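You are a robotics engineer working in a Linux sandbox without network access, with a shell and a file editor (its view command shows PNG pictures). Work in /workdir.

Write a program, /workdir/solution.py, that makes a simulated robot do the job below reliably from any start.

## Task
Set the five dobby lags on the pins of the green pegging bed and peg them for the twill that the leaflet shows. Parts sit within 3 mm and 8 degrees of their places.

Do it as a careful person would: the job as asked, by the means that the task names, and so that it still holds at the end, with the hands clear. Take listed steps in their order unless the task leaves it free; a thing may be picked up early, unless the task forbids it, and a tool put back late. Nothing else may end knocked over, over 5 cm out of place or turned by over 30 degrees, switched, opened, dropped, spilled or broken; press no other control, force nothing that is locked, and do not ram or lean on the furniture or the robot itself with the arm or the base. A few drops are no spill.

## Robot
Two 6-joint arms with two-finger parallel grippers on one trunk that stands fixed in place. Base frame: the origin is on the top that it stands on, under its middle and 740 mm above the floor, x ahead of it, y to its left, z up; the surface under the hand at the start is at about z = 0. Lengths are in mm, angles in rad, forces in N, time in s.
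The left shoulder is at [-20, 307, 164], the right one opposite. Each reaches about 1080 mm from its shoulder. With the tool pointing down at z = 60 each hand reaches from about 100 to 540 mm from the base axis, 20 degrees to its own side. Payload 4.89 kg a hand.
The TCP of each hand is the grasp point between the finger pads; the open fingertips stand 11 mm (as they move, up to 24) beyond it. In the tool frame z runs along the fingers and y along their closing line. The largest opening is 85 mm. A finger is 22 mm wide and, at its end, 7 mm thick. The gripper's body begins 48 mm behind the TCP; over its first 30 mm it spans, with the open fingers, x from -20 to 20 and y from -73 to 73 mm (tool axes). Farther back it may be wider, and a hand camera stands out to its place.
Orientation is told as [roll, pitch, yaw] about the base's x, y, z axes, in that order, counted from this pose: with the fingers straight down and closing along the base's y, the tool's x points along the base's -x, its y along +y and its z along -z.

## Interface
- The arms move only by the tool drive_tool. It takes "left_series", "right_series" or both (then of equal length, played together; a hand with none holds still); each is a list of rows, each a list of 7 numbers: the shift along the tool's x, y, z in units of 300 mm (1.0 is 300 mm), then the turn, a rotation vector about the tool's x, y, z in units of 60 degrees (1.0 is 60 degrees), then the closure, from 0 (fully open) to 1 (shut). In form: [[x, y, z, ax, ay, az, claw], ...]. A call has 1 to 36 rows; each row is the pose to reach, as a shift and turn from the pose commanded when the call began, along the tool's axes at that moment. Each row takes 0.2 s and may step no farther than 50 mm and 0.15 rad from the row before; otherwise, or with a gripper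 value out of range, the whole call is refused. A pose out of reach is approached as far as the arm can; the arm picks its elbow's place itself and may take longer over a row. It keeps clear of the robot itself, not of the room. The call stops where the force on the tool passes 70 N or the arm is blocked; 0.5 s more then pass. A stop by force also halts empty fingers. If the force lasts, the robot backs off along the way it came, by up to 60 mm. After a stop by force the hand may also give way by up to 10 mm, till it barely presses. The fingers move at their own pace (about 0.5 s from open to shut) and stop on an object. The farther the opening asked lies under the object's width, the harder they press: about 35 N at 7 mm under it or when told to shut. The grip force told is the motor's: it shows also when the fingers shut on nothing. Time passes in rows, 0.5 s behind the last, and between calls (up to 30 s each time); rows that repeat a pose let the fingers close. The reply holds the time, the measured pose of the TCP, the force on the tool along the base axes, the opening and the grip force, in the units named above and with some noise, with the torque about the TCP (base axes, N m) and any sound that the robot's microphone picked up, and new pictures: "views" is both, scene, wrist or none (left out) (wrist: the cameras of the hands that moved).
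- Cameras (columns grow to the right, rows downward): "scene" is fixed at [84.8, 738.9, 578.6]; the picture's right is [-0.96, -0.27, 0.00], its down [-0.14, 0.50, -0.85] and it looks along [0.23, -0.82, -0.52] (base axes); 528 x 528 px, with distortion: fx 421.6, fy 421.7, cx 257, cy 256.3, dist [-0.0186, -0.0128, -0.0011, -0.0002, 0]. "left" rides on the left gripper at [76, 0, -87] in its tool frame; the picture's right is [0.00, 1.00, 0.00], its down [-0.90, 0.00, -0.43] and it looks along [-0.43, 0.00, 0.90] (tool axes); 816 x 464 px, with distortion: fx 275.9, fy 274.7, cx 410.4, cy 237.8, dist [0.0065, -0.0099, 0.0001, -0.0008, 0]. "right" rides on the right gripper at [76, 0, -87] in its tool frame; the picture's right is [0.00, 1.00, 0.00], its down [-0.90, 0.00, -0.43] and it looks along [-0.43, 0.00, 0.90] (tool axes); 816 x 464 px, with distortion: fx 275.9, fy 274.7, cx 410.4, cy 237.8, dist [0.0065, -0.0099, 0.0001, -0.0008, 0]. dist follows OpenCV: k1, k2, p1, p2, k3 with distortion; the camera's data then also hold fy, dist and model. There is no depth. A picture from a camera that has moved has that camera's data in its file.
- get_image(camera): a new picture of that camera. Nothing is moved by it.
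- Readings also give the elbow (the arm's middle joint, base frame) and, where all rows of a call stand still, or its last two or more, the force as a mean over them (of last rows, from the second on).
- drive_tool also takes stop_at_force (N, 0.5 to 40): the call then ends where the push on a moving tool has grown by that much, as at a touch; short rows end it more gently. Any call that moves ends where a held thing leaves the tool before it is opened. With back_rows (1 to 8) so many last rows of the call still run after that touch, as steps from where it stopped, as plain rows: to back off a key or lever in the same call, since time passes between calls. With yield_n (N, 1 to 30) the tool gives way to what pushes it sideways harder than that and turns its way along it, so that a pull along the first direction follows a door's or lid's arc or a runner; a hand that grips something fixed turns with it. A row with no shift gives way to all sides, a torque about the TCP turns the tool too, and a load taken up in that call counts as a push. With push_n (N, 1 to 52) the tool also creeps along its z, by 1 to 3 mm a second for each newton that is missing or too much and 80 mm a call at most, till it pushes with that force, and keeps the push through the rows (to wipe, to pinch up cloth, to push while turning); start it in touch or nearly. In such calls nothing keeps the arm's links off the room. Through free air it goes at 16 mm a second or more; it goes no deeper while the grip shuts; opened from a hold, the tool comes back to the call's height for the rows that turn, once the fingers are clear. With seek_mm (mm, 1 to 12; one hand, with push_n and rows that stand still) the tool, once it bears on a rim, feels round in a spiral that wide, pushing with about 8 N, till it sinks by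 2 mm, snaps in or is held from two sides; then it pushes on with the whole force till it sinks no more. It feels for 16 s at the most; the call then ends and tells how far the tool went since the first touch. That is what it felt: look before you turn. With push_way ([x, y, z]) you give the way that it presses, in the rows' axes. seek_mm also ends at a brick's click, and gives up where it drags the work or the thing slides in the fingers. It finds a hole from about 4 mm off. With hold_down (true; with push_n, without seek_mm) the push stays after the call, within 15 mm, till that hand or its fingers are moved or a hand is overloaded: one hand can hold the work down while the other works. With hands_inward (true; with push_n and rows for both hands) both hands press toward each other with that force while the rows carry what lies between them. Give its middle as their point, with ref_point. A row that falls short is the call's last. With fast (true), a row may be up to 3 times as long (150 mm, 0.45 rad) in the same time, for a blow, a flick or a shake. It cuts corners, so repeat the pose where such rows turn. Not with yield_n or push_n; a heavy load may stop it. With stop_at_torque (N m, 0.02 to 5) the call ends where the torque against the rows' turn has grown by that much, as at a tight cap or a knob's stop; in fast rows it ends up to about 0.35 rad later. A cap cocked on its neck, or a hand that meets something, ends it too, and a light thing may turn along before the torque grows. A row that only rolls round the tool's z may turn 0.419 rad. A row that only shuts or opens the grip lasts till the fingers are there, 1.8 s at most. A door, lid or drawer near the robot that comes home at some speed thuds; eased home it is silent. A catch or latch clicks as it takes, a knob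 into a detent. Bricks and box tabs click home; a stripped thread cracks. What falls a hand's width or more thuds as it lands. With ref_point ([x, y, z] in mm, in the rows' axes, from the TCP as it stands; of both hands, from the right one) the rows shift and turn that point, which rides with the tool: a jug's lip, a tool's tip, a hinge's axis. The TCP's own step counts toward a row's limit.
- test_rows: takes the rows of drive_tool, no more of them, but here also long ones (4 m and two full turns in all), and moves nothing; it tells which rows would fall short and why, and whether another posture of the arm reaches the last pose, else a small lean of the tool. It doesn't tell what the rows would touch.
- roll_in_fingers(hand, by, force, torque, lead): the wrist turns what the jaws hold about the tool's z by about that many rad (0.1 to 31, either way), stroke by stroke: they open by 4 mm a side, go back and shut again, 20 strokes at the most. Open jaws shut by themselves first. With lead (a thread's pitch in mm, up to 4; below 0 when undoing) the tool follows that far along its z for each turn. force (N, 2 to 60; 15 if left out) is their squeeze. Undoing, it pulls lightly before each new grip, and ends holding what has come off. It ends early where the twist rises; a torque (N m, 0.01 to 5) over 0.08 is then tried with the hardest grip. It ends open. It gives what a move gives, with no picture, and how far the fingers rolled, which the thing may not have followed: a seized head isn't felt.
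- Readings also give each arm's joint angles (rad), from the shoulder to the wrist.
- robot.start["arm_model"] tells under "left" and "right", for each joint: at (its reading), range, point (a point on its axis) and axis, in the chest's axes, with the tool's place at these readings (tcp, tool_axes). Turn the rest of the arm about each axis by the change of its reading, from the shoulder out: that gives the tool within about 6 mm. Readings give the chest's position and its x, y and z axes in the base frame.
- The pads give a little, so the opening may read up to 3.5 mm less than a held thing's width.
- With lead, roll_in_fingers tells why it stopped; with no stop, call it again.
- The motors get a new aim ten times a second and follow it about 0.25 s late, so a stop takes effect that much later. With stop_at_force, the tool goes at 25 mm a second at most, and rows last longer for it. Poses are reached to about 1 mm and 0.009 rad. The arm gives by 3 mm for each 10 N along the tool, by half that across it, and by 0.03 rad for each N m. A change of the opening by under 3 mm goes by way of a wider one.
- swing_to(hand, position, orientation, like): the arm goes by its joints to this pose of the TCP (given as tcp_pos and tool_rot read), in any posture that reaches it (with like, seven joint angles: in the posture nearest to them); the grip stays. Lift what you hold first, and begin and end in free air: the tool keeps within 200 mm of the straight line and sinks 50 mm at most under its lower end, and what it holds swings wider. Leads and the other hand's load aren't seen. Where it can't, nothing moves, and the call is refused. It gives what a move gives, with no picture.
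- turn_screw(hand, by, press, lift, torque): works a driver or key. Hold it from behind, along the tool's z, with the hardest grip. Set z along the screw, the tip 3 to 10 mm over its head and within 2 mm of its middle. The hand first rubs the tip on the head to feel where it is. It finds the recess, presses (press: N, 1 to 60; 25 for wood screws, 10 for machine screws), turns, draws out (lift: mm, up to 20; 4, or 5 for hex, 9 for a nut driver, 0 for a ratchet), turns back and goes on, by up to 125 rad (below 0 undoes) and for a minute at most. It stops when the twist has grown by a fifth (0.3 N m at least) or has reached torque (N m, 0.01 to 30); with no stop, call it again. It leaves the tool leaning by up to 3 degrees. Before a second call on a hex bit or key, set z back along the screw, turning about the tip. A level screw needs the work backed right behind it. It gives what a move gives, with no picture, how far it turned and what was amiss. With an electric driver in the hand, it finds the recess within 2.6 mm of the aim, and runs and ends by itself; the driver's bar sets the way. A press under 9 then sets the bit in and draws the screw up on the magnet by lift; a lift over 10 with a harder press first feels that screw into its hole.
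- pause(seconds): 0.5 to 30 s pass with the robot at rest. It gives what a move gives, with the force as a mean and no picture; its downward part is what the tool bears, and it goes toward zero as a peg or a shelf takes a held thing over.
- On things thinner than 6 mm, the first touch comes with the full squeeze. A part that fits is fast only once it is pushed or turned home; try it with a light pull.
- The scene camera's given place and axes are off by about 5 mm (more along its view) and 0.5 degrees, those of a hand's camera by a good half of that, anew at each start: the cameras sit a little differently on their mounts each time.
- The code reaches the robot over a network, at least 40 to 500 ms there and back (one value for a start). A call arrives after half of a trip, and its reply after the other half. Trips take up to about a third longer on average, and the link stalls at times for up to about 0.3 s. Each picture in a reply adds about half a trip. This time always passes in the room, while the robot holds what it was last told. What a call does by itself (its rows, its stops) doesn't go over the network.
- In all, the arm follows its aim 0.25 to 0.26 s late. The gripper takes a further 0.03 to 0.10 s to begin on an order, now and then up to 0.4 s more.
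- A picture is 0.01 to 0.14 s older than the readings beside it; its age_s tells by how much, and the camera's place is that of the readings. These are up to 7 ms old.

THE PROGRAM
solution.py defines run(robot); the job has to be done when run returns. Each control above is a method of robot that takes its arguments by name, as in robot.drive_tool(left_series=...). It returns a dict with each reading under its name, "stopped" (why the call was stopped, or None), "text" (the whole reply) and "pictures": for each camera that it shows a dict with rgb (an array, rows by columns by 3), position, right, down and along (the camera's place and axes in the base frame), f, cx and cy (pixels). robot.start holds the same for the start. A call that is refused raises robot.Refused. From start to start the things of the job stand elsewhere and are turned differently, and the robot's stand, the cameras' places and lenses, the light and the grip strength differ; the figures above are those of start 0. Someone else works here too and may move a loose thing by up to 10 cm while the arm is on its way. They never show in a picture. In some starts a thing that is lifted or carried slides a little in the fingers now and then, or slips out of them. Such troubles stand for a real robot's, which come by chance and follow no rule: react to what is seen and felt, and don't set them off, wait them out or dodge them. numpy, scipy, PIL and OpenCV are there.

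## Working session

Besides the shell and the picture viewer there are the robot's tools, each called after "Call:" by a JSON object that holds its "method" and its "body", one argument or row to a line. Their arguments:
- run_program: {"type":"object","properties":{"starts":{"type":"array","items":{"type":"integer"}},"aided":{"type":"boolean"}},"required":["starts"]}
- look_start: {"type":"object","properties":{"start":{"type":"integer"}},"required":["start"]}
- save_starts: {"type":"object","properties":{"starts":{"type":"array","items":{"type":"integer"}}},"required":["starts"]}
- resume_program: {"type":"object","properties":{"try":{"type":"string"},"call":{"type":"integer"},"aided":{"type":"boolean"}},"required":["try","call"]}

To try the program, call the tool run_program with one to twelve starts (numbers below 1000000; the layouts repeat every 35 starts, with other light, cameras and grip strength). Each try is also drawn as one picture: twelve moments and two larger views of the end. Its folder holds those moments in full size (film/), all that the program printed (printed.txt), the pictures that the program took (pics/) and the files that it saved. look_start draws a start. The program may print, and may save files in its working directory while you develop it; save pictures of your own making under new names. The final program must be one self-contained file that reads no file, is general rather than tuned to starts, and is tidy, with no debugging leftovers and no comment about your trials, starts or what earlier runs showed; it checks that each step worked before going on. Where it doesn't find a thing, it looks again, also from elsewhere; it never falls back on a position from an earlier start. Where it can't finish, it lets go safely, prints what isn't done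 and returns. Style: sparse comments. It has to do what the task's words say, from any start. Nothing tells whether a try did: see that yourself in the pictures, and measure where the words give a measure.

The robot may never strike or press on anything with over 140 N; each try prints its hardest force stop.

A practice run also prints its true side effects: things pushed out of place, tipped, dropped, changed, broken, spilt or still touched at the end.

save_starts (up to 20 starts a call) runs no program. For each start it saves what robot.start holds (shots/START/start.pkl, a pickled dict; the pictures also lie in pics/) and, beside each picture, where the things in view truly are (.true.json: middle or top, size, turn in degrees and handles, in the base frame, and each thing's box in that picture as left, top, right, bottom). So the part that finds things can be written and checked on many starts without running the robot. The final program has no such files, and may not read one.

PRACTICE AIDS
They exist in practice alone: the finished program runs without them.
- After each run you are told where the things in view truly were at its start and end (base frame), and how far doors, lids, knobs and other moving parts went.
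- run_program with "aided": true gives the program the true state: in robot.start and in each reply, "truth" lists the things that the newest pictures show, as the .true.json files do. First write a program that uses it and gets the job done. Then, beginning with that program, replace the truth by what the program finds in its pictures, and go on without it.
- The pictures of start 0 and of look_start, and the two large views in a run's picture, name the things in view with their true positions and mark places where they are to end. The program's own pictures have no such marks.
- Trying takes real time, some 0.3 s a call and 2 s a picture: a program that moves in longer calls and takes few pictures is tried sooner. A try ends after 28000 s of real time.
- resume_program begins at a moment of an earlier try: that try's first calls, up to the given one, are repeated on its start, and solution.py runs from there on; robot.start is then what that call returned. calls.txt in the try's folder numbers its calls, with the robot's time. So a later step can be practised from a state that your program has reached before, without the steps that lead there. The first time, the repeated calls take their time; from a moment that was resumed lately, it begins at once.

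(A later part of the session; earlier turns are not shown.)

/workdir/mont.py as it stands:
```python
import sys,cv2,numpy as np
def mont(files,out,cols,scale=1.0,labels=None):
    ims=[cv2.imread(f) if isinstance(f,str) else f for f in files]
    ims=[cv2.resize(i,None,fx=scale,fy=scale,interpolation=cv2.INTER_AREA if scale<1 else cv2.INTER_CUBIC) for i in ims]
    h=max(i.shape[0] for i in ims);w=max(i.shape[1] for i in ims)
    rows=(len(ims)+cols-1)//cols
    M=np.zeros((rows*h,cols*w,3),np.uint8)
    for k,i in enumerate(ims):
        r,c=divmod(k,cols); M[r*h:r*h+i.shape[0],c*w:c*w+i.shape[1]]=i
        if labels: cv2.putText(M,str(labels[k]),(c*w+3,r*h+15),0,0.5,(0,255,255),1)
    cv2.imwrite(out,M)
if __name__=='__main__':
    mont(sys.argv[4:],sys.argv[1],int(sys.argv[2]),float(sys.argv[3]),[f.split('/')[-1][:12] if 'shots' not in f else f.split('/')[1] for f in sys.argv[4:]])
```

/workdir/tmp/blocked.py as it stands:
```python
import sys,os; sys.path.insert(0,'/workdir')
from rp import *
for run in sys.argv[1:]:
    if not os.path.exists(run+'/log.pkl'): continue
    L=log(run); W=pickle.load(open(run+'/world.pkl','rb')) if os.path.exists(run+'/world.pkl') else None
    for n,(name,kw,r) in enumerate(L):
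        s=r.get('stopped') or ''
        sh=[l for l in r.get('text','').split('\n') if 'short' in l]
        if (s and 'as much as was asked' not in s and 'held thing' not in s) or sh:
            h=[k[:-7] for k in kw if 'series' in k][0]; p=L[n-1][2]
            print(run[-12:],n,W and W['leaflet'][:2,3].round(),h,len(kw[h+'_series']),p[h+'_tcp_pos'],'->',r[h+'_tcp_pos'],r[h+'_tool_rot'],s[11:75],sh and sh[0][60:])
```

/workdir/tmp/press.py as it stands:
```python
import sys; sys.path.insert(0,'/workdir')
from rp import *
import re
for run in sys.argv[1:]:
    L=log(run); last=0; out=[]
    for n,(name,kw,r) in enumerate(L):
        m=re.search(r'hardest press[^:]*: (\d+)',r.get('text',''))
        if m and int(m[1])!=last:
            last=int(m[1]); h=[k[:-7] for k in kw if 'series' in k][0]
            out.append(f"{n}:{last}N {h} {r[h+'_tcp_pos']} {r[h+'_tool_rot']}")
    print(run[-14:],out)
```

Call:
{"method": "run_program", "body": {
  "starts": [200,205,175,190,192,193,195,196,197,198,199,201],
  "aided": true
}}

```text
start 200: the program ran to its end; ended at 790 s after 343 calls; force stops 0; side effects: none; picture: runs/019_start200/film.png
truly, at the start (base frame, mm): pegging bed middle [245.0, 90.0, 16.0], turned -90.0 degrees; wooden lag middle [162.0, 397.0, 17.0], turned -90.0 degrees; wooden lag middle [31.0, 210.0, 8.0], turned -79.0 degrees; wooden lag middle [400.0, 445.0, 17.0], turned 89.0 degrees; wooden lag middle [303.0, 395.0, 17.0], turned -99.0 degrees; wooden lag middle [209.0, 376.0, 17.0], turned -88.0 degrees; blue dobby peg middle [73.0, -191.0, 16.0], turned 21.0 degrees; blue dobby peg middle [153.0, -304.0, 25.0], turned -31.0 degrees; blue dobby peg middle [83.0, 25.0, 16.0], turned 132.0 degrees; blue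 dobby peg middle [96.0, -38.0, 16.0], turned 177.0 degrees; red dobby peg middle [343.0, -56.0, 16.0], turned -28.0 degrees; blue dobby peg middle [131.0, -136.0, 25.0], turned -87.0 degrees; blue dobby peg middle [171.0, -117.0, 16.0], turned -18.0 degrees; blue dobby peg middle [75.0, -216.0, 16.0], turned 80.0 degrees; blue dobby peg middle [250.0, -138.0, 25.0], turned 60.0 degrees; red dobby peg middle [422.0, -238.0, 16.0], turned -72.0 degrees
truly, at the end (base frame, mm): pegging bed middle [245.0, 90.0, 16.0], turned -90.0 degrees; wooden lag middle [336.0, 91.0, 24.0], turned -90.0 degrees; wooden lag middle [216.0, 90.0, 24.0], turned -90.0 degrees; wooden lag middle [296.0, 90.0, 24.0], turned 90.0 degrees; wooden lag middle [176.0, 91.0, 24.0], turned -90.0 degrees; wooden lag middle [255.0, 90.0, 24.0], turned -90.0 degrees; blue dobby peg middle [336.0, 161.0, 35.0], turned 107.0 degrees; blue dobby peg middle [296.0, 76.0, 35.0], turned -1.0 degrees; blue dobby peg middle [216.0, 104.0, 35.0], turned 117.0 degrees; blue dobby peg middle [176.0, 161.0, 35.0], turned -78.0 degrees; red dobby peg middle [296.0, 20.0, 35.0], turned -13.0 degrees; blue dobby peg middle [336.0, 48.0, 35.0], turned -58.0 degrees; blue dobby peg middle [255.0, 104.0, 35.0], turned -3.0 degrees; blue dobby peg middle [215.0, 132.0, 35.0], turned 15.0 degrees; blue dobby peg middle [295.0, 49.0, 35.0], turned 75.0 degrees; red dobby peg middle [216.0, 20.0, 35.0], turned -27.0 degrees
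71 OUT [13.5 0.04 0.00]
104 TROUBLE the fingers did not shut on it None
117 OUT [-47.4 -49.2 0.00]
SHORT 118 ["right hand out of reach, approached as far as the arm can: row 17 (row 17: the arm would meet the robot's body; short by 4.0 mm and 0.0 rad)"]
310 SEARCH
The lags are set and pegged.

start 205: the program ran to its end; ended at 729 s after 350 calls; force stops 0; side effects: none; picture: runs/019_start205/film.png
truly, at the start (base frame, mm): pegging bed middle [245.0, -10.0, 16.0], turned -90.0 degrees; wooden lag middle [160.0, 287.0, 17.0], turned -87.0 degrees; wooden lag middle [214.0, 290.0, 17.0], turned -87.0 degrees; wooden lag middle [267.0, 293.0, 17.0], turned -87.0 degrees; wooden lag middle [342.0, 261.0, 17.0], turned 108.0 degrees; wooden lag middle [47.0, 232.0, 8.0], turned -91.0 degrees; blue dobby peg middle [118.0, -248.0, 16.0], turned 125.0 degrees; blue dobby peg middle [292.0, -185.0, 16.0], turned -49.0 degrees; red dobby peg middle [251.0, -175.0, 16.0], turned -153.0 degrees; blue dobby peg middle [411.0, -389.0, 16.0], turned -26.0 degrees; blue dobby peg middle [384.0, -112.0, 16.0], turned 129.0 degrees; blue dobby peg middle [403.0, -163.0, 16.0], turned 104.0 degrees; blue dobby peg middle [95.0, -83.0, 16.0], turned -71.0 degrees; red dobby peg middle [175.0, -161.0, 16.0], turned -152.0 degrees; blue dobby peg middle [345.0, -451.0, 16.0], turned -94.0 degrees; blue dobby peg middle [472.0, -245.0, 16.0], turned -91.0 degrees
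truly, at the end (base frame, mm): pegging bed middle [245.0, -10.0, 16.0], turned -90.0 degrees; wooden lag middle [217.0, -9.0, 24.0], turned -90.0 degrees; wooden lag middle [176.0, -10.0, 24.0], turned -90.0 degrees; wooden lag middle [256.0, -10.0, 24.0], turned 90.0 degrees; wooden lag middle [336.0, -9.0, 24.0], turned 90.0 degrees; wooden lag middle [297.0, -10.0, 24.0], turned -90.0 degrees; blue dobby peg middle [256.0, 4.0, 35.0], turned 139.0 degrees; blue dobby peg middle [257.0, -24.0, 35.0], turned -18.0 degrees; blue dobby peg middle [176.0, 32.0, 35.0], turned -150.0 degrees; blue dobby peg middle [296.0, -52.0, 35.0], turned 44.0 degrees; red dobby peg middle [217.0, -79.0, 35.0], turned -138.0 degrees; blue dobby peg middle [217.0, 33.0, 35.0], turned 51.0 degrees; blue dobby peg middle [337.0, -51.0, 35.0], turned 145.0 degrees; blue dobby peg middle [297.0, -24.0, 35.0], turned 134.0 degrees; blue dobby peg middle [216.0, 5.0, 35.0], turned -86.0 degrees; red dobby peg middle [297.0, -80.0, 35.0], turned -150.0 degrees
43 TROUBLE it slipped from the fingers stopped in row 7 (left hand): the held thing left the tool; t
111 OUT [16.0 -5.4 0.00]
129 OUT [-3.7 -27.6 0.00]
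311 SEARCH
The lags are set and pegged.

start 175: the program ran to its end; ended at 596 s after 303 calls; force stops 0; side effects: none; picture: runs/019_start175/film.png
truly, at the start (base frame, mm): pegging bed middle [340.0, -125.0, 16.0], turned -90.0 degrees; wooden lag middle [156.0, -38.0, 8.0], turned 88.0 degrees; wooden lag middle [313.0, 194.0, 17.0], turned -86.0 degrees; wooden lag middle [390.0, 177.0, 17.0], turned 88.0 degrees; wooden lag middle [185.0, 188.0, 14.0], turned 154.0 degrees; wooden lag middle [548.0, 273.0, 14.0], turned -169.0 degrees; blue dobby peg middle [163.0, -256.0, 16.0], turned -2.0 degrees; blue dobby peg middle [436.0, -523.0, 6.0], turned -179.0 degrees; blue dobby peg middle [208.0, -437.0, 16.0], turned 78.0 degrees; blue dobby peg middle [506.0, -351.0, 16.0], turned -53.0 degrees; red dobby peg middle [212.0, -370.0, 16.0], turned -112.0 degrees; blue dobby peg middle [167.0, -181.0, 16.0], turned -78.0 degrees; blue dobby peg middle [385.0, -307.0, 25.0], turned 82.0 degrees; blue dobby peg middle [462.0, -547.0, 16.0], turned 16.0 degrees; blue dobby peg middle [398.0, -512.0, 16.0], turned -32.0 degrees; red dobby peg middle [503.0, -458.0, 16.0], turned 157.0 degrees
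truly, at the end (base frame, mm): pegging bed middle [340.0, -125.0, 16.0], turned -90.0 degrees; wooden lag middle [351.0, -126.0, 24.0], turned 90.0 degrees; wooden lag middle [310.0, -125.0, 24.0], turned -90.0 degrees; wooden lag middle [390.0, -126.0, 24.0], turned 90.0 degrees; wooden lag middle [431.0, -126.0, 24.0], turned -90.0 degrees; wooden lag middle [271.0, -125.0, 24.0], turned 90.0 degrees; blue dobby peg middle [432.0, -56.0, 35.0], turned 27.0 degrees; blue dobby peg middle [352.0, -139.0, 35.0], turned 154.0 degrees; blue dobby peg middle [390.0, -140.0, 35.0], turned -22.0 degrees; red dobby peg middle [310.0, -195.0, 35.0], turned -98.0 degrees; blue dobby peg middle [311.0, -83.0, 35.0], turned -78.0 degrees; blue dobby peg middle [390.0, -167.0, 35.0], turned 110.0 degrees; blue dobby peg middle [271.0, -83.0, 35.0], turned -45.0 degrees; blue dobby peg middle [431.0, -167.0, 35.0], turned 95.0 degrees; peg rack middle [365.0, -400.0, 12.0], turned -90.0 degrees
The lags are set and pegged.

start 190: the program ran to its end; ended at 684 s after 335 calls; force stops 0; side effects: none; picture: runs/019_start190/film.png
truly, at the start (base frame, mm): pegging bed middle [247.0, -11.0, 16.0], turned 90.0 degrees; wooden lag middle [254.0, 376.0, 17.0], turned -72.0 degrees; wooden lag middle [211.0, 219.0, 15.0], turned -168.0 degrees; wooden lag middle [381.0, 279.0, 17.0], turned -90.0 degrees; wooden lag middle [435.0, 280.0, 17.0], turned -90.0 degrees; wooden lag middle [498.0, 246.0, 17.0], turned 94.0 degrees; blue dobby peg middle [503.0, -72.0, 16.0], turned -13.0 degrees; blue dobby peg middle [489.0, -299.0, 16.0], turned 141.0 degrees; blue dobby peg middle [387.0, -177.0, 16.0], turned 129.0 degrees; blue dobby peg middle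 [454.0, 56.0, 16.0], turned -24.0 degrees; red dobby peg middle [478.0, -38.0, 16.0], turned -136.0 degrees; blue dobby peg middle [168.0, -265.0, 16.0], turned -29.0 degrees; blue dobby peg middle [410.0, -392.0, 25.0], turned -28.0 degrees; blue dobby peg middle [270.0, -179.0, 6.0], turned -179.0 degrees; blue dobby peg middle [229.0, -288.0, 16.0], turned 40.0 degrees; red dobby peg middle [343.0, -380.0, 25.0], turned 124.0 degrees
truly, at the end (base frame, mm): pegging bed middle [247.0, -11.0, 16.0], turned 90.0 degrees; wooden lag middle [196.0, -11.0, 24.0], turned -90.0 degrees; wooden lag middle [156.0, -11.0, 24.0], turned -90.0 degrees; wooden lag middle [276.0, -10.0, 24.0], turned -90.0 degrees; wooden lag middle [236.0, -11.0, 24.0], turned -90.0 degrees; wooden lag middle [316.0, -10.0, 24.0], turned 90.0 degrees; blue dobby peg middle [156.0, -80.0, 35.0], turned 18.0 degrees; blue dobby peg middle [276.0, -52.0, 35.0], turned -174.0 degrees; blue dobby peg middle [316.0, -52.0, 35.0], turned 129.0 degrees; blue dobby peg middle [196.0, 3.0, 35.0], turned -9.0 degrees; red dobby peg middle [195.0, 59.0, 35.0], turned -106.0 degrees; blue dobby peg middle [236.0, 3.0, 35.0], turned -14.0 degrees; blue dobby peg middle [316.0, -80.0, 35.0], turned 57.0 degrees; blue dobby peg middle [276.0, -24.0, 35.0], turned -178.0 degrees; red dobby peg middle [276.0, 60.0, 35.0], turned -161.0 degrees; blue dobby peg middle [236.0, -25.0, 35.0], turned 27.0 degrees
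60 TROUBLE the left hand did not get to its goal stopped in row 8 (left hand): the held thing left t
125 TROUBLE the right hand did not get to its goal stopped in row 6 (right hand): the held thing lef
The lags are set and pegged.

start 192: the program ran to its end; ended at 767 s after 326 calls; force stops 0; side effects: none; picture: runs/019_start192/film.png
truly, at the start (base frame, mm): pegging bed middle [306.0, 10.0, 16.0], turned -93.0 degrees; wooden lag middle [198.0, 285.0, 17.0], turned -90.0 degrees; wooden lag middle [252.0, 285.0, 17.0], turned -90.0 degrees; wooden lag middle [306.0, 285.0, 17.0], turned -90.0 degrees; wooden lag middle [360.0, 285.0, 17.0], turned -90.0 degrees; wooden lag middle [501.0, 299.0, 14.0], turned 167.0 degrees; blue dobby peg middle [468.0, -421.0, 16.0], turned 92.0 degrees; blue dobby peg middle [192.0, -223.0, 25.0], turned -65.0 degrees; blue dobby peg middle [467.0, -371.0, 16.0], turned 136.0 degrees; blue dobby peg middle [248.0, -251.0, 25.0], turned 168.0 degrees; red dobby peg middle [293.0, -139.0, 6.0], turned 153.0 degrees; blue dobby peg middle [449.0, -146.0, 16.0], turned 134.0 degrees; blue dobby peg middle [378.0, -412.0, 16.0], turned -117.0 degrees; blue dobby peg middle [199.0, -172.0, 16.0], turned -17.0 degrees; red dobby peg middle [159.0, -97.0, 16.0], turned 13.0 degrees; blue dobby peg middle [251.0, -361.0, 15.0], turned 144.0 degrees
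truly, at the end (base frame, mm): pegging bed middle [306.0, 10.0, 16.0], turned -93.0 degrees; wooden lag middle [237.0, 13.0, 24.0], turned -93.0 degrees; wooden lag middle [397.0, 6.0, 24.0], turned -92.0 degrees; wooden lag middle [277.0, 12.0, 24.0], turned -93.0 degrees; wooden lag middle [357.0, 7.0, 24.0], turned -93.0 degrees; wooden lag middle [317.0, 9.0, 24.0], turned 87.0 degrees; blue dobby peg middle [400.0, 76.0, 35.0], turned 149.0 degrees; blue dobby peg middle [356.0, -7.0, 35.0], turned -37.0 degrees; blue dobby peg middle [279.0, 54.0, 35.0], turned -168.0 degrees; blue dobby peg middle [396.0, -36.0, 35.0], turned -165.0 degrees; red dobby peg middle [354.0, -63.0, 35.0], turned -33.0 degrees; blue dobby peg middle [316.0, -5.0, 35.0], turned 161.0 degrees; blue dobby peg middle [239.0, 56.0, 35.0], turned -44.0 degrees; blue dobby peg middle [278.0, 26.0, 35.0], turned -50.0 degrees; blue dobby peg middle [355.0, -35.0, 35.0], turned -20.0 degrees; red dobby peg middle [274.0, -58.0, 35.0], turned 9.0 degrees
The lags are set and pegged.

start 193: the program ran to its end; ended at 849 s after 349 calls; force stops 0; side effects: none; picture: runs/019_start193/film.png
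truly, at the start (base frame, mm): pegging bed middle [374.0, -97.0, 16.0], turned -96.0 degrees; wooden lag middle [124.0, -40.0, 8.0], turned -81.0 degrees; wooden lag middle [212.0, 220.0, 16.0], turned 9.0 degrees; wooden lag middle [366.0, 182.0, 17.0], turned -89.0 degrees; wooden lag middle [420.0, 183.0, 17.0], turned -89.0 degrees; wooden lag middle [480.0, 274.0, 17.0], turned -92.0 degrees; blue dobby peg middle [520.0, -334.0, 6.0], turned 109.0 degrees; blue dobby peg middle [227.0, -331.0, 16.0], turned 35.0 degrees; blue dobby peg middle [496.0, -517.0, 16.0], turned -25.0 degrees; blue dobby peg middle [197.0, -90.0, 16.0], turned 7.0 degrees; red dobby peg middle [202.0, -442.0, 16.0], turned -162.0 degrees; blue dobby peg middle [377.0, -300.0, 11.0], turned -169.0 degrees; blue dobby peg middle [477.0, -453.0, 25.0], turned -79.0 degrees; blue dobby peg middle [514.0, -363.0, 16.0], turned 2.0 degrees; blue dobby peg middle [246.0, -403.0, 25.0], turned -1.0 degrees; red dobby peg middle [456.0, -275.0, 16.0], turned -70.0 degrees
truly, at the end (base frame, mm): pegging bed middle [374.0, -97.0, 16.0], turned -96.0 degrees; wooden lag middle [345.0, -94.0, 24.0], turned -96.0 degrees; wooden lag middle [425.0, -103.0, 24.0], turned -96.0 degrees; wooden lag middle [385.0, -99.0, 24.0], turned -96.0 degrees; wooden lag middle [465.0, -108.0, 24.0], turned -96.0 degrees; wooden lag middle [305.0, -90.0, 24.0], turned -96.0 degrees; blue dobby peg middle [349.0, -52.0, 34.0], turned -51.0 degrees; blue dobby peg middle [473.0, -38.0, 35.0], turned 74.0 degrees; blue dobby peg middle [387.0, -85.0, 35.0], turned 29.0 degrees; blue dobby peg middle [309.0, -49.0, 35.0], turned 0.0 degrees; red dobby peg middle [337.0, -163.0, 34.0], turned -81.0 degrees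; blue dobby peg middle [346.0, -80.0, 34.0], turned 144.0 degrees; blue dobby peg middle [421.0, -145.0, 35.0], turned -40.0 degrees; blue dobby peg middle [460.0, -150.0, 35.0], turned 26.0 degrees; blue dobby peg middle [313.0, -21.0, 35.0], turned 23.0 degrees; red dobby peg middle [417.0, -173.0, 35.0], turned -47.0 degrees
41 TROUBLE the left hand did not get to its goal stopped in row 8 (left hand): the held thing left t
296 TROUBLE the blue peg in hole 3 of lag 2 does not sit None
323 TROUBLE the fingers did not shut on it None
The lags are set and pegged.

start 195: the program ran to its end; ended at 768 s after 357 calls; force stops 0; side effects: none; picture: runs/019_start195/film.png
truly, at the start (base frame, mm): pegging bed middle [336.0, -25.0, 16.0], turned 84.0 degrees; wooden lag middle [168.0, 269.0, 14.0], turned -155.0 degrees; wooden lag middle [194.0, 168.0, 15.0], turned -169.0 degrees; wooden lag middle [363.0, 288.0, 17.0], turned -88.0 degrees; wooden lag middle [417.0, 290.0, 17.0], turned -88.0 degrees; wooden lag middle [471.0, 292.0, 17.0], turned -88.0 degrees; blue dobby peg middle [531.0, -417.0, 16.0], turned -14.0 degrees; blue dobby peg middle [540.0, -300.0, 16.0], turned 138.0 degrees; blue dobby peg middle [507.0, -254.0, 16.0], turned 156.0 degrees; blue dobby peg middle [366.0, -404.0, 16.0], turned -117.0 degrees; red dobby peg middle [173.0, -334.0, 16.0], turned 91.0 degrees; blue dobby peg middle [555.0, -336.0, 16.0], turned -104.0 degrees; blue dobby peg middle [392.0, -303.0, 27.0], turned 180.0 degrees; blue dobby peg middle [507.0, -49.0, 16.0], turned -83.0 degrees; blue dobby peg middle [226.0, -396.0, 16.0], turned -135.0 degrees; red dobby peg middle [256.0, -443.0, 16.0], turned 76.0 degrees
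truly, at the end (base frame, mm): pegging bed middle [239.0, -8.0, 16.0], turned 84.0 degrees; wooden lag middle [307.0, -16.0, 24.0], turned -96.0 degrees; wooden lag middle [148.0, 1.0, 24.0], turned 85.0 degrees; wooden lag middle [228.0, -7.0, 24.0], turned -95.0 degrees; wooden lag middle [189.0, -4.0, 24.0], turned -96.0 degrees; wooden lag middle [268.0, -11.0, 24.0], turned -96.0 degrees; blue dobby peg middle [266.0, -25.0, 35.0], turned 177.0 degrees; blue dobby peg middle [264.0, -53.0, 35.0], turned -164.0 degrees; red dobby peg middle [275.0, 59.0, 35.0], turned 79.0 degrees; blue dobby peg middle [300.0, -86.0, 35.0], turned -140.0 degrees; blue dobby peg middle [226.0, -21.0, 35.0], turned -59.0 degrees; red dobby peg middle [195.0, 66.0, 35.0], turned 100.0 degrees; blue dobby peg middle [303.0, -58.0, 35.0], turned 86.0 degrees; peg rack middle [366.0, -304.0, 12.0], turned -92.0 degrees
The lags are set and pegged.

start 196: the program ran to its end; ended at 802 s after 346 calls; force stops 0; side effects: none; picture: runs/019_start196/film.png
truly, at the start (base frame, mm): pegging bed middle [334.0, -11.0, 16.0], turned -91.0 degrees; wooden lag middle [238.0, 301.0, 16.0], turned 68.0 degrees; wooden lag middle [327.0, 289.0, 17.0], turned -89.0 degrees; wooden lag middle [381.0, 290.0, 17.0], turned -89.0 degrees; wooden lag middle [437.0, 330.0, 17.0], turned -86.0 degrees; wooden lag middle [489.0, 292.0, 17.0], turned -89.0 degrees; blue dobby peg middle [535.0, -371.0, 16.0], turned -21.0 degrees; blue dobby peg middle [415.0, -170.0, 16.0], turned -74.0 degrees; blue dobby peg middle [483.0, -389.0, 25.0], turned -115.0 degrees; blue dobby peg middle [164.0, -285.0, 6.0], turned -90.0 degrees; red dobby peg middle [207.0, -370.0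, 16.0], turned 180.0 degrees; blue dobby peg middle [192.0, -119.0, 16.0], turned -150.0 degrees; blue dobby peg middle [416.0, -443.0, 16.0], turned -9.0 degrees; blue dobby peg middle [477.0, -28.0, 16.0], turned -152.0 degrees; blue dobby peg middle [336.0, -179.0, 16.0], turned 177.0 degrees; red dobby peg middle [264.0, -409.0, 16.0], turned 151.0 degrees
truly, at the end (base frame, mm): pegging bed middle [334.0, -11.0, 16.0], turned -91.0 degrees; wooden lag middle [424.0, -12.0, 24.0], turned 88.0 degrees; wooden lag middle [345.0, -11.0, 24.0], turned -91.0 degrees; wooden lag middle [265.0, -8.0, 24.0], turned -91.0 degrees; wooden lag middle [305.0, -10.0, 24.0], turned -91.0 degrees; wooden lag middle [385.0, -11.0, 24.0], turned -91.0 degrees; blue dobby peg middle [266.0, 33.0, 35.0], turned 41.0 degrees; blue dobby peg middle [345.0, -26.0, 35.0], turned -60.0 degrees; blue dobby peg middle [383.0, -53.0, 35.0], turned -73.0 degrees; blue dobby peg middle [267.0, 62.0, 35.0], turned 128.0 degrees; red dobby peg middle [303.0, -79.0, 35.0], turned -122.0 degrees; blue dobby peg middle [305.0, 4.0, 35.0], turned -152.0 degrees; blue dobby peg middle [426.0, 58.0, 35.0], turned 50.0 degrees; blue dobby peg middle [384.0, -25.0, 35.0], turned -152.0 degrees; blue dobby peg middle [423.0, -54.0, 35.0], turned -169.0 degrees; red dobby peg middle [383.0, -81.0, 35.0], turned 179.0 degrees
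312 TROUBLE the fingers did not shut on it None
The lags are set and pegged.

start 197: the program ran to its end; ended at 806 s after 351 calls; force stops 0; side effects: none; picture: runs/019_start197/film.png
truly, at the start (base frame, mm): pegging bed middle [344.0, 12.0, 16.0], turned -92.0 degrees; wooden lag middle [250.0, 306.0, 17.0], turned -91.0 degrees; wooden lag middle [164.0, 161.0, 8.0], turned -95.0 degrees; wooden lag middle [335.0, 332.0, 17.0], turned -108.0 degrees; wooden lag middle [412.0, 303.0, 17.0], turned -91.0 degrees; wooden lag middle [466.0, 302.0, 17.0], turned -91.0 degrees; blue dobby peg middle [162.0, -201.0, 16.0], turned 17.0 degrees; blue dobby peg middle [233.0, -327.0, 25.0], turned 87.0 degrees; blue dobby peg middle [555.0, -215.0, 16.0], turned 132.0 degrees; blue dobby peg middle [178.0, -245.0, 16.0], turned 103.0 degrees; red dobby peg middle [507.0, -132.0, 16.0], turned 31.0 degrees; blue dobby peg middle [205.0, -144.0, 16.0], turned -167.0 degrees; blue dobby peg middle [520.0, -243.0, 16.0], turned 129.0 degrees; blue dobby peg middle [342.0, -265.0, 25.0], turned -35.0 degrees; blue dobby peg middle [508.0, -345.0, 16.0], turned -164.0 degrees; red dobby peg middle [336.0, -140.0, 16.0], turned 13.0 degrees
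truly, at the end (base frame, mm): pegging bed middle [344.0, 12.0, 16.0], turned -92.0 degrees; wooden lag middle [395.0, 10.0, 24.0], turned -92.0 degrees; wooden lag middle [315.0, 12.0, 24.0], turned -92.0 degrees; wooden lag middle [276.0, 15.0, 24.0], turned -92.0 degrees; wooden lag middle [436.0, 9.0, 24.0], turned -92.0 degrees; wooden lag middle [355.0, 12.0, 24.0], turned -92.0 degrees; blue dobby peg middle [316.0, 27.0, 35.0], turned 43.0 degrees; blue dobby peg middle [354.0, -2.0, 35.0], turned 115.0 degrees; blue dobby peg middle [355.0, 26.0, 35.0], turned 161.0 degrees; blue dobby peg middle [438.0, 79.0, 35.0], turned 120.0 degrees; red dobby peg middle [392.0, -60.0, 35.0], turned 73.0 degrees; blue dobby peg middle [394.0, -4.0, 35.0], turned -155.0 degrees; blue dobby peg middle [434.0, -33.0, 35.0], turned 158.0 degrees; blue dobby peg middle [393.0, -32.0, 35.0], turned -8.0 degrees; blue dobby peg middle [317.0, 55.0, 35.0], turned -106.0 degrees; red dobby peg middle [313.0, -57.0, 35.0], turned 25.0 degrees
The lags are set and pegged.

start 198: the program ran to its end; ended at 1341 s after 534 calls; force stops 0; side effects: none; picture: runs/019_start198/film.png
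truly, at the start (base frame, mm): pegging bed middle [288.0, -58.0, 16.0], turned -89.0 degrees; wooden lag middle [92.0, 211.0, 14.0], turned -25.0 degrees; wooden lag middle [243.0, 240.0, 17.0], turned -97.0 degrees; wooden lag middle [296.0, 233.0, 17.0], turned -97.0 degrees; wooden lag middle [350.0, 226.0, 17.0], turned -97.0 degrees; wooden lag middle [404.0, 219.0, 17.0], turned -97.0 degrees; blue dobby peg middle [421.0, -437.0, 25.0], turned 172.0 degrees; blue dobby peg middle [309.0, -226.0, 16.0], turned 168.0 degrees; blue dobby peg middle [152.0, -132.0, 16.0], turned 148.0 degrees; blue dobby peg middle [258.0, -207.0, 16.0], turned -167.0 degrees; red dobby peg middle [400.0, -495.0, 16.0], turned 16.0 degrees; blue dobby peg middle [371.0, -299.0, 25.0], turned 83.0 degrees; blue dobby peg middle [405.0, -274.0, 25.0], turned -154.0 degrees; blue dobby peg middle [456.0, -197.0, 16.0], turned -7.0 degrees; red dobby peg middle [302.0, -452.0, 25.0], turned 38.0 degrees; blue dobby peg middle [496.0, -418.0, 16.0], turned -37.0 degrees
truly, at the end (base frame, mm): pegging bed middle [288.0, -58.0, 16.0], turned -89.0 degrees; wooden lag middle [339.0, -57.0, 24.0], turned -89.0 degrees; wooden lag middle [258.0, -58.0, 24.0], turned -89.0 degrees; wooden lag middle [218.0, -58.0, 24.0], turned -89.0 degrees; wooden lag middle [299.0, -58.0, 24.0], turned -89.0 degrees; wooden lag middle [378.0, -56.0, 24.0], turned -89.0 degrees; blue dobby peg middle [339.0, -71.0, 35.0], turned -126.0 degrees; blue dobby peg middle [258.0, -44.0, 35.0], turned -162.0 degrees; blue dobby peg middle [217.0, -16.0, 35.0], turned 149.0 degrees; blue dobby peg middle [299.0, -43.0, 35.0], turned -152.0 degrees; red dobby peg middle [340.0, -126.0, 35.0], turned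 76.0 degrees; blue dobby peg middle [299.0, -72.0, 35.0], turned 128.0 degrees; blue dobby peg middle [379.0, -98.0, 35.0], turned -122.0 degrees; blue dobby peg middle [150.0, -354.0, 6.0], turned -48.0 degrees; blue dobby peg middle [258.0, -15.0, 35.0], turned 52.0 degrees; red dobby peg middle [259.0, -127.0, 35.0], turned 114.0 degrees
4.0 mm and 0.017 rad)"]
SHORT 319 ["right hand out of reach, approached as far as the arm can: row 1 (row 1: the arm would meet the robot's body; short by 4.0 mm and 0.017 rad)"]
SHORT 320 ["right hand out of reach, approached as far as the arm can: row 1 (row 1: the arm would meet the robot's body; short by 4.0 mm and 0.0 rad)"]
320 TROUBLE the fingers met something None
SHORT 328 ["left hand out of reach, approached as far as the arm can: row 24 (row 24: the arm would meet the robot's body; short by 4.0 mm and 0.0 rad)"]
SHORT 332 ["left hand out of reach, approached as far as the arm can: row 1 (row 1: the arm would meet the robot's body; short by 4.0 mm and 0.0 rad)"]
332 TROUBLE the fingers met something None
SHORT 345 ["left hand out of reach, approached as far as the arm can: row 1 (row 1: the arm would meet the robot's body; short by 4.0 mm and 0.0 rad)"]
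345 TROUBLE the fingers met something None
SHORT 353 ["right hand out of reach, approached as far as the arm can: row 10 (row 10: the arm would meet the robot's body; short by 8.0 mm and 0.07 rad)"]
353 TROUBLE the right hand did not get to its goal None
357 SEARCH
435 SEARCH
SHORT 444 ["right hand out of reach, approached as far as the arm can: row 17 (row 17: the arm would meet the robot's body; short by 15.0 mm and 0.122 rad)"]
SHORT 445 ["right hand out of reach, approached as far as the arm can: row 1 (row 1: the arm would meet the robot's body; short by 8.0 mm and 0.105 rad)"]
SHORT 446 ["right hand out of reach, approached as far as the arm can: row 1 (row 1: the arm would meet the robot's body; short by 10.0 mm and 0.122 rad)"]
SHORT 447 ["right hand out of reach, approached as far as the arm can: row 1 (row 1: the arm would meet the robot's body; short by 10.0 mm and 0.122 rad)"]
SHORT 449 ["right hand out of reach, approached as far as the arm can: row 1 (row 1: the arm would meet the robot's body; short by 14.0 mm and 0.122 rad)"]
SHORT 450 ["right hand out of reach, approached as far as the arm can: row 1 (row 1: the arm would meet the robot's body; short by 10.0 mm and 0.122 rad)"]
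SHORT 451 ["right hand out of reach, approached as far as the arm can: row 1 (row 1: the arm would meet the robot's body; short by 10.0 mm and 0.122 rad)"]
SHORT 452 ["right hand out of reach, approached as far as the arm can: row 1 (row 1: the arm would meet the robot's body; short by 10.0 mm and 0.122 rad)"]
Stopped: not every part could be found, set and checked
Not done: the blue peg in hole 1 of lag 5

start 199: the program ran to its end; ended at 702 s after 295 calls; force stops 0; side effects: none; picture: runs/019_start199/film.png
truly, at the start (base frame, mm): pegging bed middle [296.0, -2.0, 16.0], turned 160.0 degrees; wooden lag middle [185.0, 264.0, 8.0], turned 107.0 degrees; wooden lag middle [309.0, 336.0, 17.0], turned -89.0 degrees; wooden lag middle [372.0, 298.0, 17.0], turned -88.0 degrees; wooden lag middle [426.0, 300.0, 17.0], turned -88.0 degrees; wooden lag middle [602.0, 395.0, 8.0], turned 82.0 degrees; blue dobby peg middle [353.0, -196.0, 16.0], turned 77.0 degrees; blue dobby peg middle [508.0, -201.0, 16.0], turned 175.0 degrees; blue dobby peg middle [256.0, -216.0, 25.0], turned -145.0 degrees; blue dobby peg middle [513.0, -232.0, 16.0], turned 168.0 degrees; red dobby peg middle [234.0, -428.0, 16.0], turned 173.0 degrees; blue dobby peg middle [516.0, -308.0, 16.0], turned -163.0 degrees; blue dobby peg middle [359.0, -378.0, 25.0], turned 83.0 degrees; blue dobby peg middle [471.0, -177.0, 16.0], turned -97.0 degrees; red dobby peg middle [219.0, -392.0, 16.0], turned -91.0 degrees; blue dobby peg middle [525.0, -399.0, 16.0], turned -82.0 degrees
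truly, at the end (base frame, mm): pegging bed middle [296.0, -2.0, 16.0], turned 160.0 degrees; wooden lag middle [278.0, -50.0, 24.0], turned 160.0 degrees; wooden lag middle [264.0, -87.0, 24.0], turned 160.0 degrees; wooden lag middle [319.0, 63.0, 24.0], turned 160.0 degrees; wooden lag middle [292.0, -12.0, 24.0], turned 160.0 degrees; wooden lag middle [306.0, 25.0, 24.0], turned -20.0 degrees; blue dobby peg middle [265.0, -45.0, 35.0], turned 102.0 degrees; blue dobby peg middle [345.0, 11.0, 35.0], turned -161.0 degrees; blue dobby peg middle [330.0, -111.0, 35.0], turned -135.0 degrees; blue dobby peg middle [279.0, -8.0, 35.0], turned 147.0 degrees; red dobby peg middle [212.0, -26.0, 35.0], turned 139.0 degrees; blue dobby peg middle [319.0, 21.0, 35.0], turned -64.0 degrees; blue dobby peg middle [225.0, -72.0, 35.0], turned 152.0 degrees; blue dobby peg middle [305.0, -17.0, 35.0], turned -72.0 degrees; blue dobby peg middle [238.0, -35.0, 35.0], turned -12.0 degrees; red dobby peg middle [240.0, 50.0, 35.0], turned -66.0 degrees
80 OUT [2.9 -1.8 0.00]
The lags are set and pegged.

start 201: the program ran to its end; ended at 852 s after 331 calls; force stops 0; side effects: none; picture: runs/019_start201/film.png
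truly, at the start (base frame, mm): pegging bed middle [367.0, 90.0, 16.0], turned -86.0 degrees; wooden lag middle [273.0, 377.0, 17.0], turned -93.0 degrees; wooden lag middle [327.0, 374.0, 17.0], turned -93.0 degrees; wooden lag middle [381.0, 371.0, 17.0], turned -93.0 degrees; wooden lag middle [197.0, 374.0, 8.0], turned -91.0 degrees; wooden lag middle [547.0, 410.0, 15.0], turned -173.0 degrees; blue dobby peg middle [177.0, -95.0, 16.0], turned -122.0 degrees; blue dobby peg middle [237.0, -338.0, 16.0], turned 129.0 degrees; blue dobby peg middle [368.0, -337.0, 16.0], turned 79.0 degrees; blue dobby peg middle [298.0, -251.0, 25.0], turned -86.0 degrees; red dobby peg middle [235.0, -177.0, 7.0], turned -63.0 degrees; blue dobby peg middle [251.0, -261.0, 16.0], turned 178.0 degrees; blue dobby peg middle [454.0, -127.0, 25.0], turned 170.0 degrees; blue dobby peg middle [438.0, -241.0, 16.0], turned -102.0 degrees; blue dobby peg middle [338.0, -109.0, 25.0], turned -61.0 degrees; red dobby peg middle [505.0, -295.0, 16.0], turned 51.0 degrees
truly, at the end (base frame, mm): pegging bed middle [367.0, 90.0, 16.0], turned -86.0 degrees; wooden lag middle [457.0, 97.0, 24.0], turned -85.0 degrees; wooden lag middle [298.0, 84.0, 24.0], turned -86.0 degrees; wooden lag middle [378.0, 91.0, 24.0], turned -86.0 degrees; wooden lag middle [338.0, 87.0, 24.0], turned -85.0 degrees; wooden lag middle [418.0, 93.0, 24.0], turned 95.0 degrees; blue dobby peg middle [337.0, 101.0, 35.0], turned -117.0 degrees; blue dobby peg middle [452.0, 166.0, 35.0], turned 179.0 degrees; blue dobby peg middle [377.0, 105.0, 35.0], turned 128.0 degrees; blue dobby peg middle [378.0, 76.0, 35.0], turned -52.0 degrees; red dobby peg middle [423.0, 23.0, 35.0], turned 170.0 degrees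; blue dobby peg middle [419.0, 79.0, 35.0], turned -148.0 degrees; blue dobby peg middle [461.0, 54.0, 35.0], turned -170.0 degrees; blue dobby peg middle [335.0, 129.0, 35.0], turned 168.0 degrees; blue dobby peg middle [421.0, 51.0, 35.0], turned -70.0 degrees; red dobby peg middle [344.0, 18.0, 35.0], turned 99.0 degrees
The lags are set and pegged.
```

```bash
cd /workdir && python3 tmp/press.py runs/019* ; python3 tmp/blocked.py runs/019* | cut -c1-260 | head -60; awk '$1>=270' runs/019_start198/debug.txt | cut -c1-200 | head -80
```

```text
s/019_start175 []
s/019_start190 []
s/019_start192 []
s/019_start193 []
s/019_start195 []
s/019_start196 []
s/019_start197 []
s/019_start198 []
s/019_start199 []
s/019_start200 []
s/019_start201 []
s/019_start205 []
019_start196 91 [540.   3.] right 3 [424.8, -13.8, 58.2] -> [425.2, -13.2, 44.9] [0.003, 0.002, 1.55] row 3 (right hand): it sank and bears again, or is held from two []
019_start197 80 [543.  41.] left 3 [435.7, 6.0, 60.1] -> [434.1, 7.3, 47.1] [0.018, -0.002, -1.608] row 3 (left hand): it sank and bears again, or is held from two  []
019_start198 267 [490. -67.] right 6 [275.6, -329.3, 104.4] -> [160.4, -348.2, 89.4] [0.009, 0.759, 0.752]  ow 5 (row 5: the arm would meet the robot's body; short by 8.0 mm and 0.035 rad)
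019_start198 268 [490. -67.] right 1 [160.4, -348.2, 89.4] -> [159.6, -349.0, 89.5] [0.011, 0.76, 0.754]  ow 1 (row 1: the arm would meet the robot's body; short by 4.0 mm and 0.017 rad)
019_start198 269 [490. -67.] right 1 [159.6, -349.0, 89.5] -> [159.6, -349.0, 89.5] [0.011, 0.76, 0.754]  ow 1 (row 1: the arm would meet the robot's body; short by 4.0 mm and 0.017 rad)
019_start198 270 [490. -67.] right 1 [159.6, -349.0, 89.5] -> [159.6, -349.0, 89.5] [0.011, 0.76, 0.754]  ow 1 (row 1: the arm would meet the robot's body; short by 5.0 mm and 0.017 rad)
019_start198 271 [490. -67.] right 17 [159.6, -349.0, 89.5] -> [159.6, -349.0, 89.5] [0.011, 0.76, 0.754]  ow 1 (row 1: the arm would meet the robot's body; short by 4.0 mm and 0.0 rad)
019_start198 278 [490. -67.] right 6 [271.5, -396.2, 103.9] -> [161.2, -351.8, 89.5] [0.003, 0.765, 0.721]  ow 5 (row 5: the arm would meet the robot's body; short by 7.0 mm and 0.035 rad)
019_start198 279 [490. -67.] right 1 [161.2, -351.8, 89.5] -> [161.1, -351.9, 89.5] [0.007, 0.763, 0.723]  ow 1 (row 1: the arm would meet the robot's body; short by 7.0 mm and 0.017 rad)
019_start198 280 [490. -67.] right 1 [161.1, -351.9, 89.5] -> [161.1, -351.9, 89.5] [0.007, 0.763, 0.723]  ow 1 (row 1: the arm would meet the robot's body; short by 6.0 mm and 0.017 rad)
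019_start198 281 [490. -67.] right 1 [161.1, -351.9, 89.5] -> [161.1, -351.9, 89.5] [0.007, 0.763, 0.723]  ow 1 (row 1: the arm would meet the robot's body; short by 6.0 mm and 0.017 rad)
019_start198 282 [490. -67.] right 17 [161.1, -351.9, 89.5] -> [161.1, -351.9, 89.5] [0.007, 0.763, 0.723]  ow 1 (row 1: the arm would meet the robot's body; short by 4.0 mm and 0.0 rad)
019_start198 293 [490. -67.] left 17 [157.2, -346.2, 88.4] -> [157.2, -346.2, 88.3] [0.002, 0.869, 0.736]  w 1 (row 1: the arm would meet the robot's body; short by 4.0 mm and 0.0 rad)
019_start198 301 [490. -67.] right 8 [255.4, -256.3, 81.3] -> [158.8, -346.7, 89.0] [-0.007, 0.78, 0.7]  ow 7 (row 7: the arm would meet the robot's body; short by 5.0 mm and 0.035 rad)
019_start198 302 [490. -67.] right 1 [158.8, -346.7, 89.0] -> [158.4, -346.8, 88.7] [-0.007, 0.782, 0.698]  ow 1 (row 1: the arm would meet the robot's body; short by 5.0 mm and 0.017 rad)
019_start198 303 [490. -67.] right 1 [158.4, -346.8, 88.7] -> [158.4, -346.8, 88.7] [-0.007, 0.782, 0.698]  ow 1 (row 1: the arm would meet the robot's body; short by 4.0 mm and 0.017 rad)
019_start198 304 [490. -67.] right 1 [158.4, -346.8, 88.7] -> [158.4, -346.8, 88.7] [-0.007, 0.782, 0.698]  ow 1 (row 1: the arm would meet the robot's body; short by 5.0 mm and 0.017 rad)
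019_start198 305 [490. -67.] right 17 [158.4, -346.8, 88.7] -> [158.4, -346.8, 88.7] [-0.007, 0.782, 0.698]  ow 1 (row 1: the arm would meet the robot's body; short by 4.0 mm and 0.0 rad)
019_start198 316 [490. -67.] right 12 [290.0, -143.4, 480.0] -> [155.8, -349.0, 92.3] [0.005, 0.778, 0.75]  ow 11 (row 11: the arm would meet the robot's body; short by 5.0 mm and 0.017 rad)
019_start198 317 [490. -67.] right 1 [155.8, -349.0, 92.3] -> [155.8, -349.0, 92.3] [0.002, 0.775, 0.752]  ow 1 (row 1: the arm would meet the robot's body; short by 4.0 mm and 0.017 rad)
019_start198 318 [490. -67.] right 1 [155.8, -349.0, 92.3] -> [155.8, -349.0, 92.3] [0.003, 0.775, 0.752]  ow 1 (row 1: the arm would meet the robot's body; short by 4.0 mm and 0.017 rad)
019_start198 319 [490. -67.] right 1 [155.8, -349.0, 92.3] -> [155.8, -349.0, 92.3] [0.003, 0.775, 0.752]  ow 1 (row 1: the arm would meet the robot's body; short by 4.0 mm and 0.017 rad)
019_start198 320 [490. -67.] right 17 [155.8, -349.0, 92.3] -> [155.8, -349.0, 92.3] [0.003, 0.775, 0.752]  ow 1 (row 1: the arm would meet the robot's body; short by 4.0 mm and 0.0 rad)
019_start198 328 [490. -67.] left 25 [495.1, 596.9, 378.6] -> [158.8, -343.9, 88.4] [-0.011, 0.789, 0.723]  w 24 (row 24: the arm would meet the robot's body; short by 4.0 mm and 0.0 rad)
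019_start198 332 [490. -67.] left 17 [156.3, -346.7, 89.1] -> [156.4, -346.6, 89.1] [0.005, 0.785, 0.735]  w 1 (row 1: the arm would meet the robot's body; short by 4.0 mm and 0.0 rad)
019_start198 345 [490. -67.] left 17 [157.8, -347.0, 89.8] -> [157.8, -347.0, 89.8] [0.0, 0.791, 0.733]  w 1 (row 1: the arm would meet the robot's body; short by 4.0 mm and 0.0 rad)
019_start198 353 [490. -67.] right 12 [192.4, -491.7, 80.6] -> [167.5, -364.9, 86.5] [-0.01, 0.755, 0.545]  ow 10 (row 10: the arm would meet the robot's body; short by 8.0 mm and 0.07 rad)
019_start198 444 [490. -67.] right 17 [-5.8, -556.1, 224.5] -> [174.8, -453.0, 303.6] [-0.148, -0.126, -2.917]  ow 17 (row 17: the arm would meet the robot's body; short by 15.0 mm and 0.122 rad)
019_start198 445 [490. -67.] right 16 [174.8, -453.0, 303.6] -> [176.0, -453.2, 304.5] [-0.148, -0.126, -2.899]  ow 1 (row 1: the arm would meet the robot's body; short by 8.0 mm and 0.105 rad)
019_start198 446 [490. -67.] right 16 [176.0, -453.2, 304.5] -> [176.0, -453.2, 304.5] [-0.148, -0.126, -2.899]  ow 1 (row 1: the arm would meet the robot's body; short by 10.0 mm and 0.122 rad)
019_start198 447 [490. -67.] right 16 [176.0, -453.2, 304.5] -> [176.0, -453.2, 304.5] [-0.148, -0.126, -2.899]  ow 1 (row 1: the arm would meet the robot's body; short by 10.0 mm and 0.122 rad)
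019_start198 449 [490. -67.] right 16 [176.0, -453.2, 304.5] -> [176.0, -453.2, 304.5] [-0.148, -0.126, -2.899]  ow 1 (row 1: the arm would meet the robot's body; short by 14.0 mm and 0.122 rad)
019_start198 450 [490. -67.] right 16 [176.0, -453.2, 304.5] -> [176.0, -453.2, 304.5] [-0.148, -0.126, -2.899]  ow 1 (row 1: the arm would meet the robot's body; short by 10.0 mm and 0.122 rad)
019_start198 451 [490. -67.] right 16 [176.0, -453.2, 304.5] -> [176.0, -453.2, 304.5] [-0.148, -0.126, -2.899]  ow 1 (row 1: the arm would meet the robot's body; short by 10.0 mm and 0.122 rad)
019_start198 452 [490. -67.] right 16 [176.0, -453.2, 304.5] -> [176.0, -453.2, 304.5] [-0.148, -0.126, -2.899]  ow 1 (row 1: the arm would meet the robot's body; short by 10.0 mm and 0.122 rad)
019_start200 118 [429.  75.] right 18 [59.5, 268.4, 30.5] -> [17.8, 225.6, 31.6] [0.005, -0.292, 1.834]  ow 17 (row 17: the arm would meet the robot's body; short by 4.0 mm and 0.0 rad)
271   down 65.72 [-0.40 -0.30 0.30] [43.2 -3.4 -49.6 0.21 -1.7 -0.9]
271 TROUBLE the fingers met something None
277 inspect blue <150.9 -352.6 5.8 tilt 90 yaw 0.0> 0.86
277 take right 6.30 30.50 12.50 <153.8 -350.0 23.6 tilt 135 yaw -137.8> None
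278   hover 0.91 [0.03 0.17 -0.17]
282   down 66.08 [-0.10 0.8 -0.7] [43.9 -6.3 -49.3 -0.9 -1.5 0.5]
282 TROUBLE the fingers met something None
288 inspect blue <150.8 -352.6 5.7 tilt 90 yaw 0.0> 0.86
288 take left 9.55 20.50 12.50 <157.6 -346.4 22.8 tilt 130 yaw -137.9> None
290   hover 0.89 [0.05 0.11 -0.34]
293   down 65.46 [0.20 -1.0 0.10] [50.1 0.42 -42.1 -0.08 -0.06 -0.03]
293 TROUBLE the fingers met something None
300 inspect blue <150.7 -352.6 5.7 tilt 90 yaw 0.0> 0.82
300 take right 9.76 30.50 12.50 <153.6 -350.0 23.5 tilt 135 yaw -138.1> None
301   hover 0.91 [0.04 0.46 -0.13]
305   down 65.35 [0.20 0.5 -0.9] [42.4 -0.8 -49.9 -1.0 -0.45 1.4]
305 TROUBLE the fingers met something None
313 inspect blue <149.9 -352.9 6.1 tilt 90 yaw 0.0> 0.79
313 take right 12.40 30.50 12.50 <152.7 -350.2 24.0 tilt 135 yaw -137.3> None
316   hover 0.92 [0.02 0.9 -1.0]
320   down 68.39 [-0.30 -0.20 -0.10] [46.4 -1.2 -50.3 0.08 -0.9 -0.26]
320 TROUBLE the fingers met something None
326 inspect blue <150.9 -352.6 5.9 tilt 90 yaw 0.0> 0.87
326 take left 11.43 20.50 12.50 <156.8 -347.3 23.7 tilt 135 yaw -138.1> None
328   hover 0.89 [0.03 -0.08 -0.24]
332   down 65.38 [0.20 -0.10 0.40] [46.3 0.8 -46.2 -0.13 -0.29 -0.16]
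332 TROUBLE the fingers met something None
339 inspect blue <150.8 -352.4 6.0 tilt 90 yaw 0.0> 0.86
339 take left 14.39 20.50 12.50 <156.7 -347.2 23.8 tilt 135 yaw -138.1> None
341   hover 0.88 [0.05 0.16 -0.30]
345   down 65.97 [-0.20 -0.10 0.10] [46.2 -0.6 -47.1 0.09 0.06 -0.09]
345 TROUBLE the fingers met something None
352 inspect blue <150.5 -352.4 5.4 tilt 90 yaw 0.0> 0.81
352 take right 16.79 30.50 12.50 <153.4 -349.8 23.2 tilt 135 yaw -137.8> None
353 TROUBLE the right hand did not get to its goal None
357 SEARCH
435 SEARCH
```

```bash
cd /workdir && cat rp.py tmp/blocked.py tmp/press.py; grep -h pitch runs/019*/debug.txt | awk '{print}' | sort -k3 -n | awk '{ if ($3>0.6) print }' | awk '{gsub(/[\[\]]/,""); if ($8>3 || $8<-3) print}' | head -20
```

```text
"""Replays a run's log through the current code, as long as the calls agree."""
import pickle,sys,cv2,numpy as np,glob
sys.path.insert(0,'/workdir')
import sol
from sol import *
from mont import mont
FILES={}
def log(run):
    f=open(f'{run}/log.pkl','rb'); out=[]
    while True:
        try: out.append(pickle.load(f))
        except EOFError: break
    for c in ('left','right','scene'):
        for n,p in zip([n for n,e in enumerate(out) if c in e[2].get('pictures',{})],sorted(glob.glob(f'{run}/pics/*_{c}.png'),key=lambda p:int(p.split('/')[-1].split('_')[0]))): FILES[run,n,c]=p
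    return out
def path(r,s): return f'/workdir/runs/{r:03d}_start{s}'
def withpics(run,n,rep):
    rep=dict(rep); rep['pictures']={k:dict(p,rgb=np.ascontiguousarray(cv2.imread(FILES[run,n,k])[...,::-1])) for k,p in rep.get('pictures',{}).items()}
    return rep
class End(BaseException): pass
class Replay:
    class Refused(Exception): pass
    def __init__(s,run,until=10**9,strict=True):
        s.run=run; s.L=log(run); s.n=0; s.until=until; s.start=withpics(run,0,s.L[0][2]); s.strict=strict
    def __getattr__(s,name):
        def call(**kw):
            if s.n+1>min(s.until,len(s.L)-1): raise End('end at %d'%s.n)
            n,k,rep=s.L[s.n+1]
            same=n==name and k.keys()==kw.keys() and all(np.shape(k[a])==np.shape(kw[a]) and np.allclose(k[a],kw[a],atol=2e-3) for a in k if 'series' in a)
            if not same and s.strict: raise End('diverged at %d'%(s.n+1))
            s.n+=1; sol.STATE['m']=s.n
            if 'refused' in rep: raise s.Refused(rep['refused'])
            return withpics(s.run,s.n,rep)
        return call
def bgr(v): return np.ascontiguousarray(np.clip(v,0,255).astype(np.uint8)[...,::-1])
def fits(run):
    f=open(f'{run}/fits.pkl','rb'); out=[]
    while True:
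        try: out.append(pickle.load(f))
        except EOFError: return out
def cameras(run):
    c={}
    for h,(e,cast) in fits(run)[0][3].items():
        c[h]=Camera(); c[h].error=e; c[h].cast=cast
    return c
def view_of(run,L,n,cams):
    rep=withpics(run,n,L[n][2]); h=list(rep['pictures'])[0]; return View(h,rep,cams[h])
import sys,os; sys.path.insert(0,'/workdir')
from rp import *
for run in sys.argv[1:]:
    if not os.path.exists(run+'/log.pkl'): continue
    L=log(run); W=pickle.load(open(run+'/world.pkl','rb')) if os.path.exists(run+'/world.pkl') else None
    for n,(name,kw,r) in enumerate(L):
        s=r.get('stopped') or ''
        sh=[l for l in r.get('text','').split('\n') if 'short' in l]
        if (s and 'as much as was asked' not in s and 'held thing' not in s) or sh:
            h=[k[:-7] for k in kw if 'series' in k][0]; p=L[n-1][2]
            print(run[-12:],n,W and W['leaflet'][:2,3].round(),h,len(kw[h+'_series']),p[h+'_tcp_pos'],'->',r[h+'_tcp_pos'],r[h+'_tool_rot'],s[11:75],sh and sh[0][60:])
import sys; sys.path.insert(0,'/workdir')
from rp import *
import re
for run in sys.argv[1:]:
    L=log(run); last=0; out=[]
    for n,(name,kw,r) in enumerate(L):
        m=re.search(r'hardest press[^:]*: (\d+)',r.get('text',''))
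        if m and int(m[1])!=last:
            last=int(m[1]); h=[k[:-7] for k in kw if 'series' in k][0]
            out.append(f"{n}:{last}N {h} {r[h+'_tcp_pos']} {r[h+'_tool_rot']}")
    print(run[-14:],out)
```

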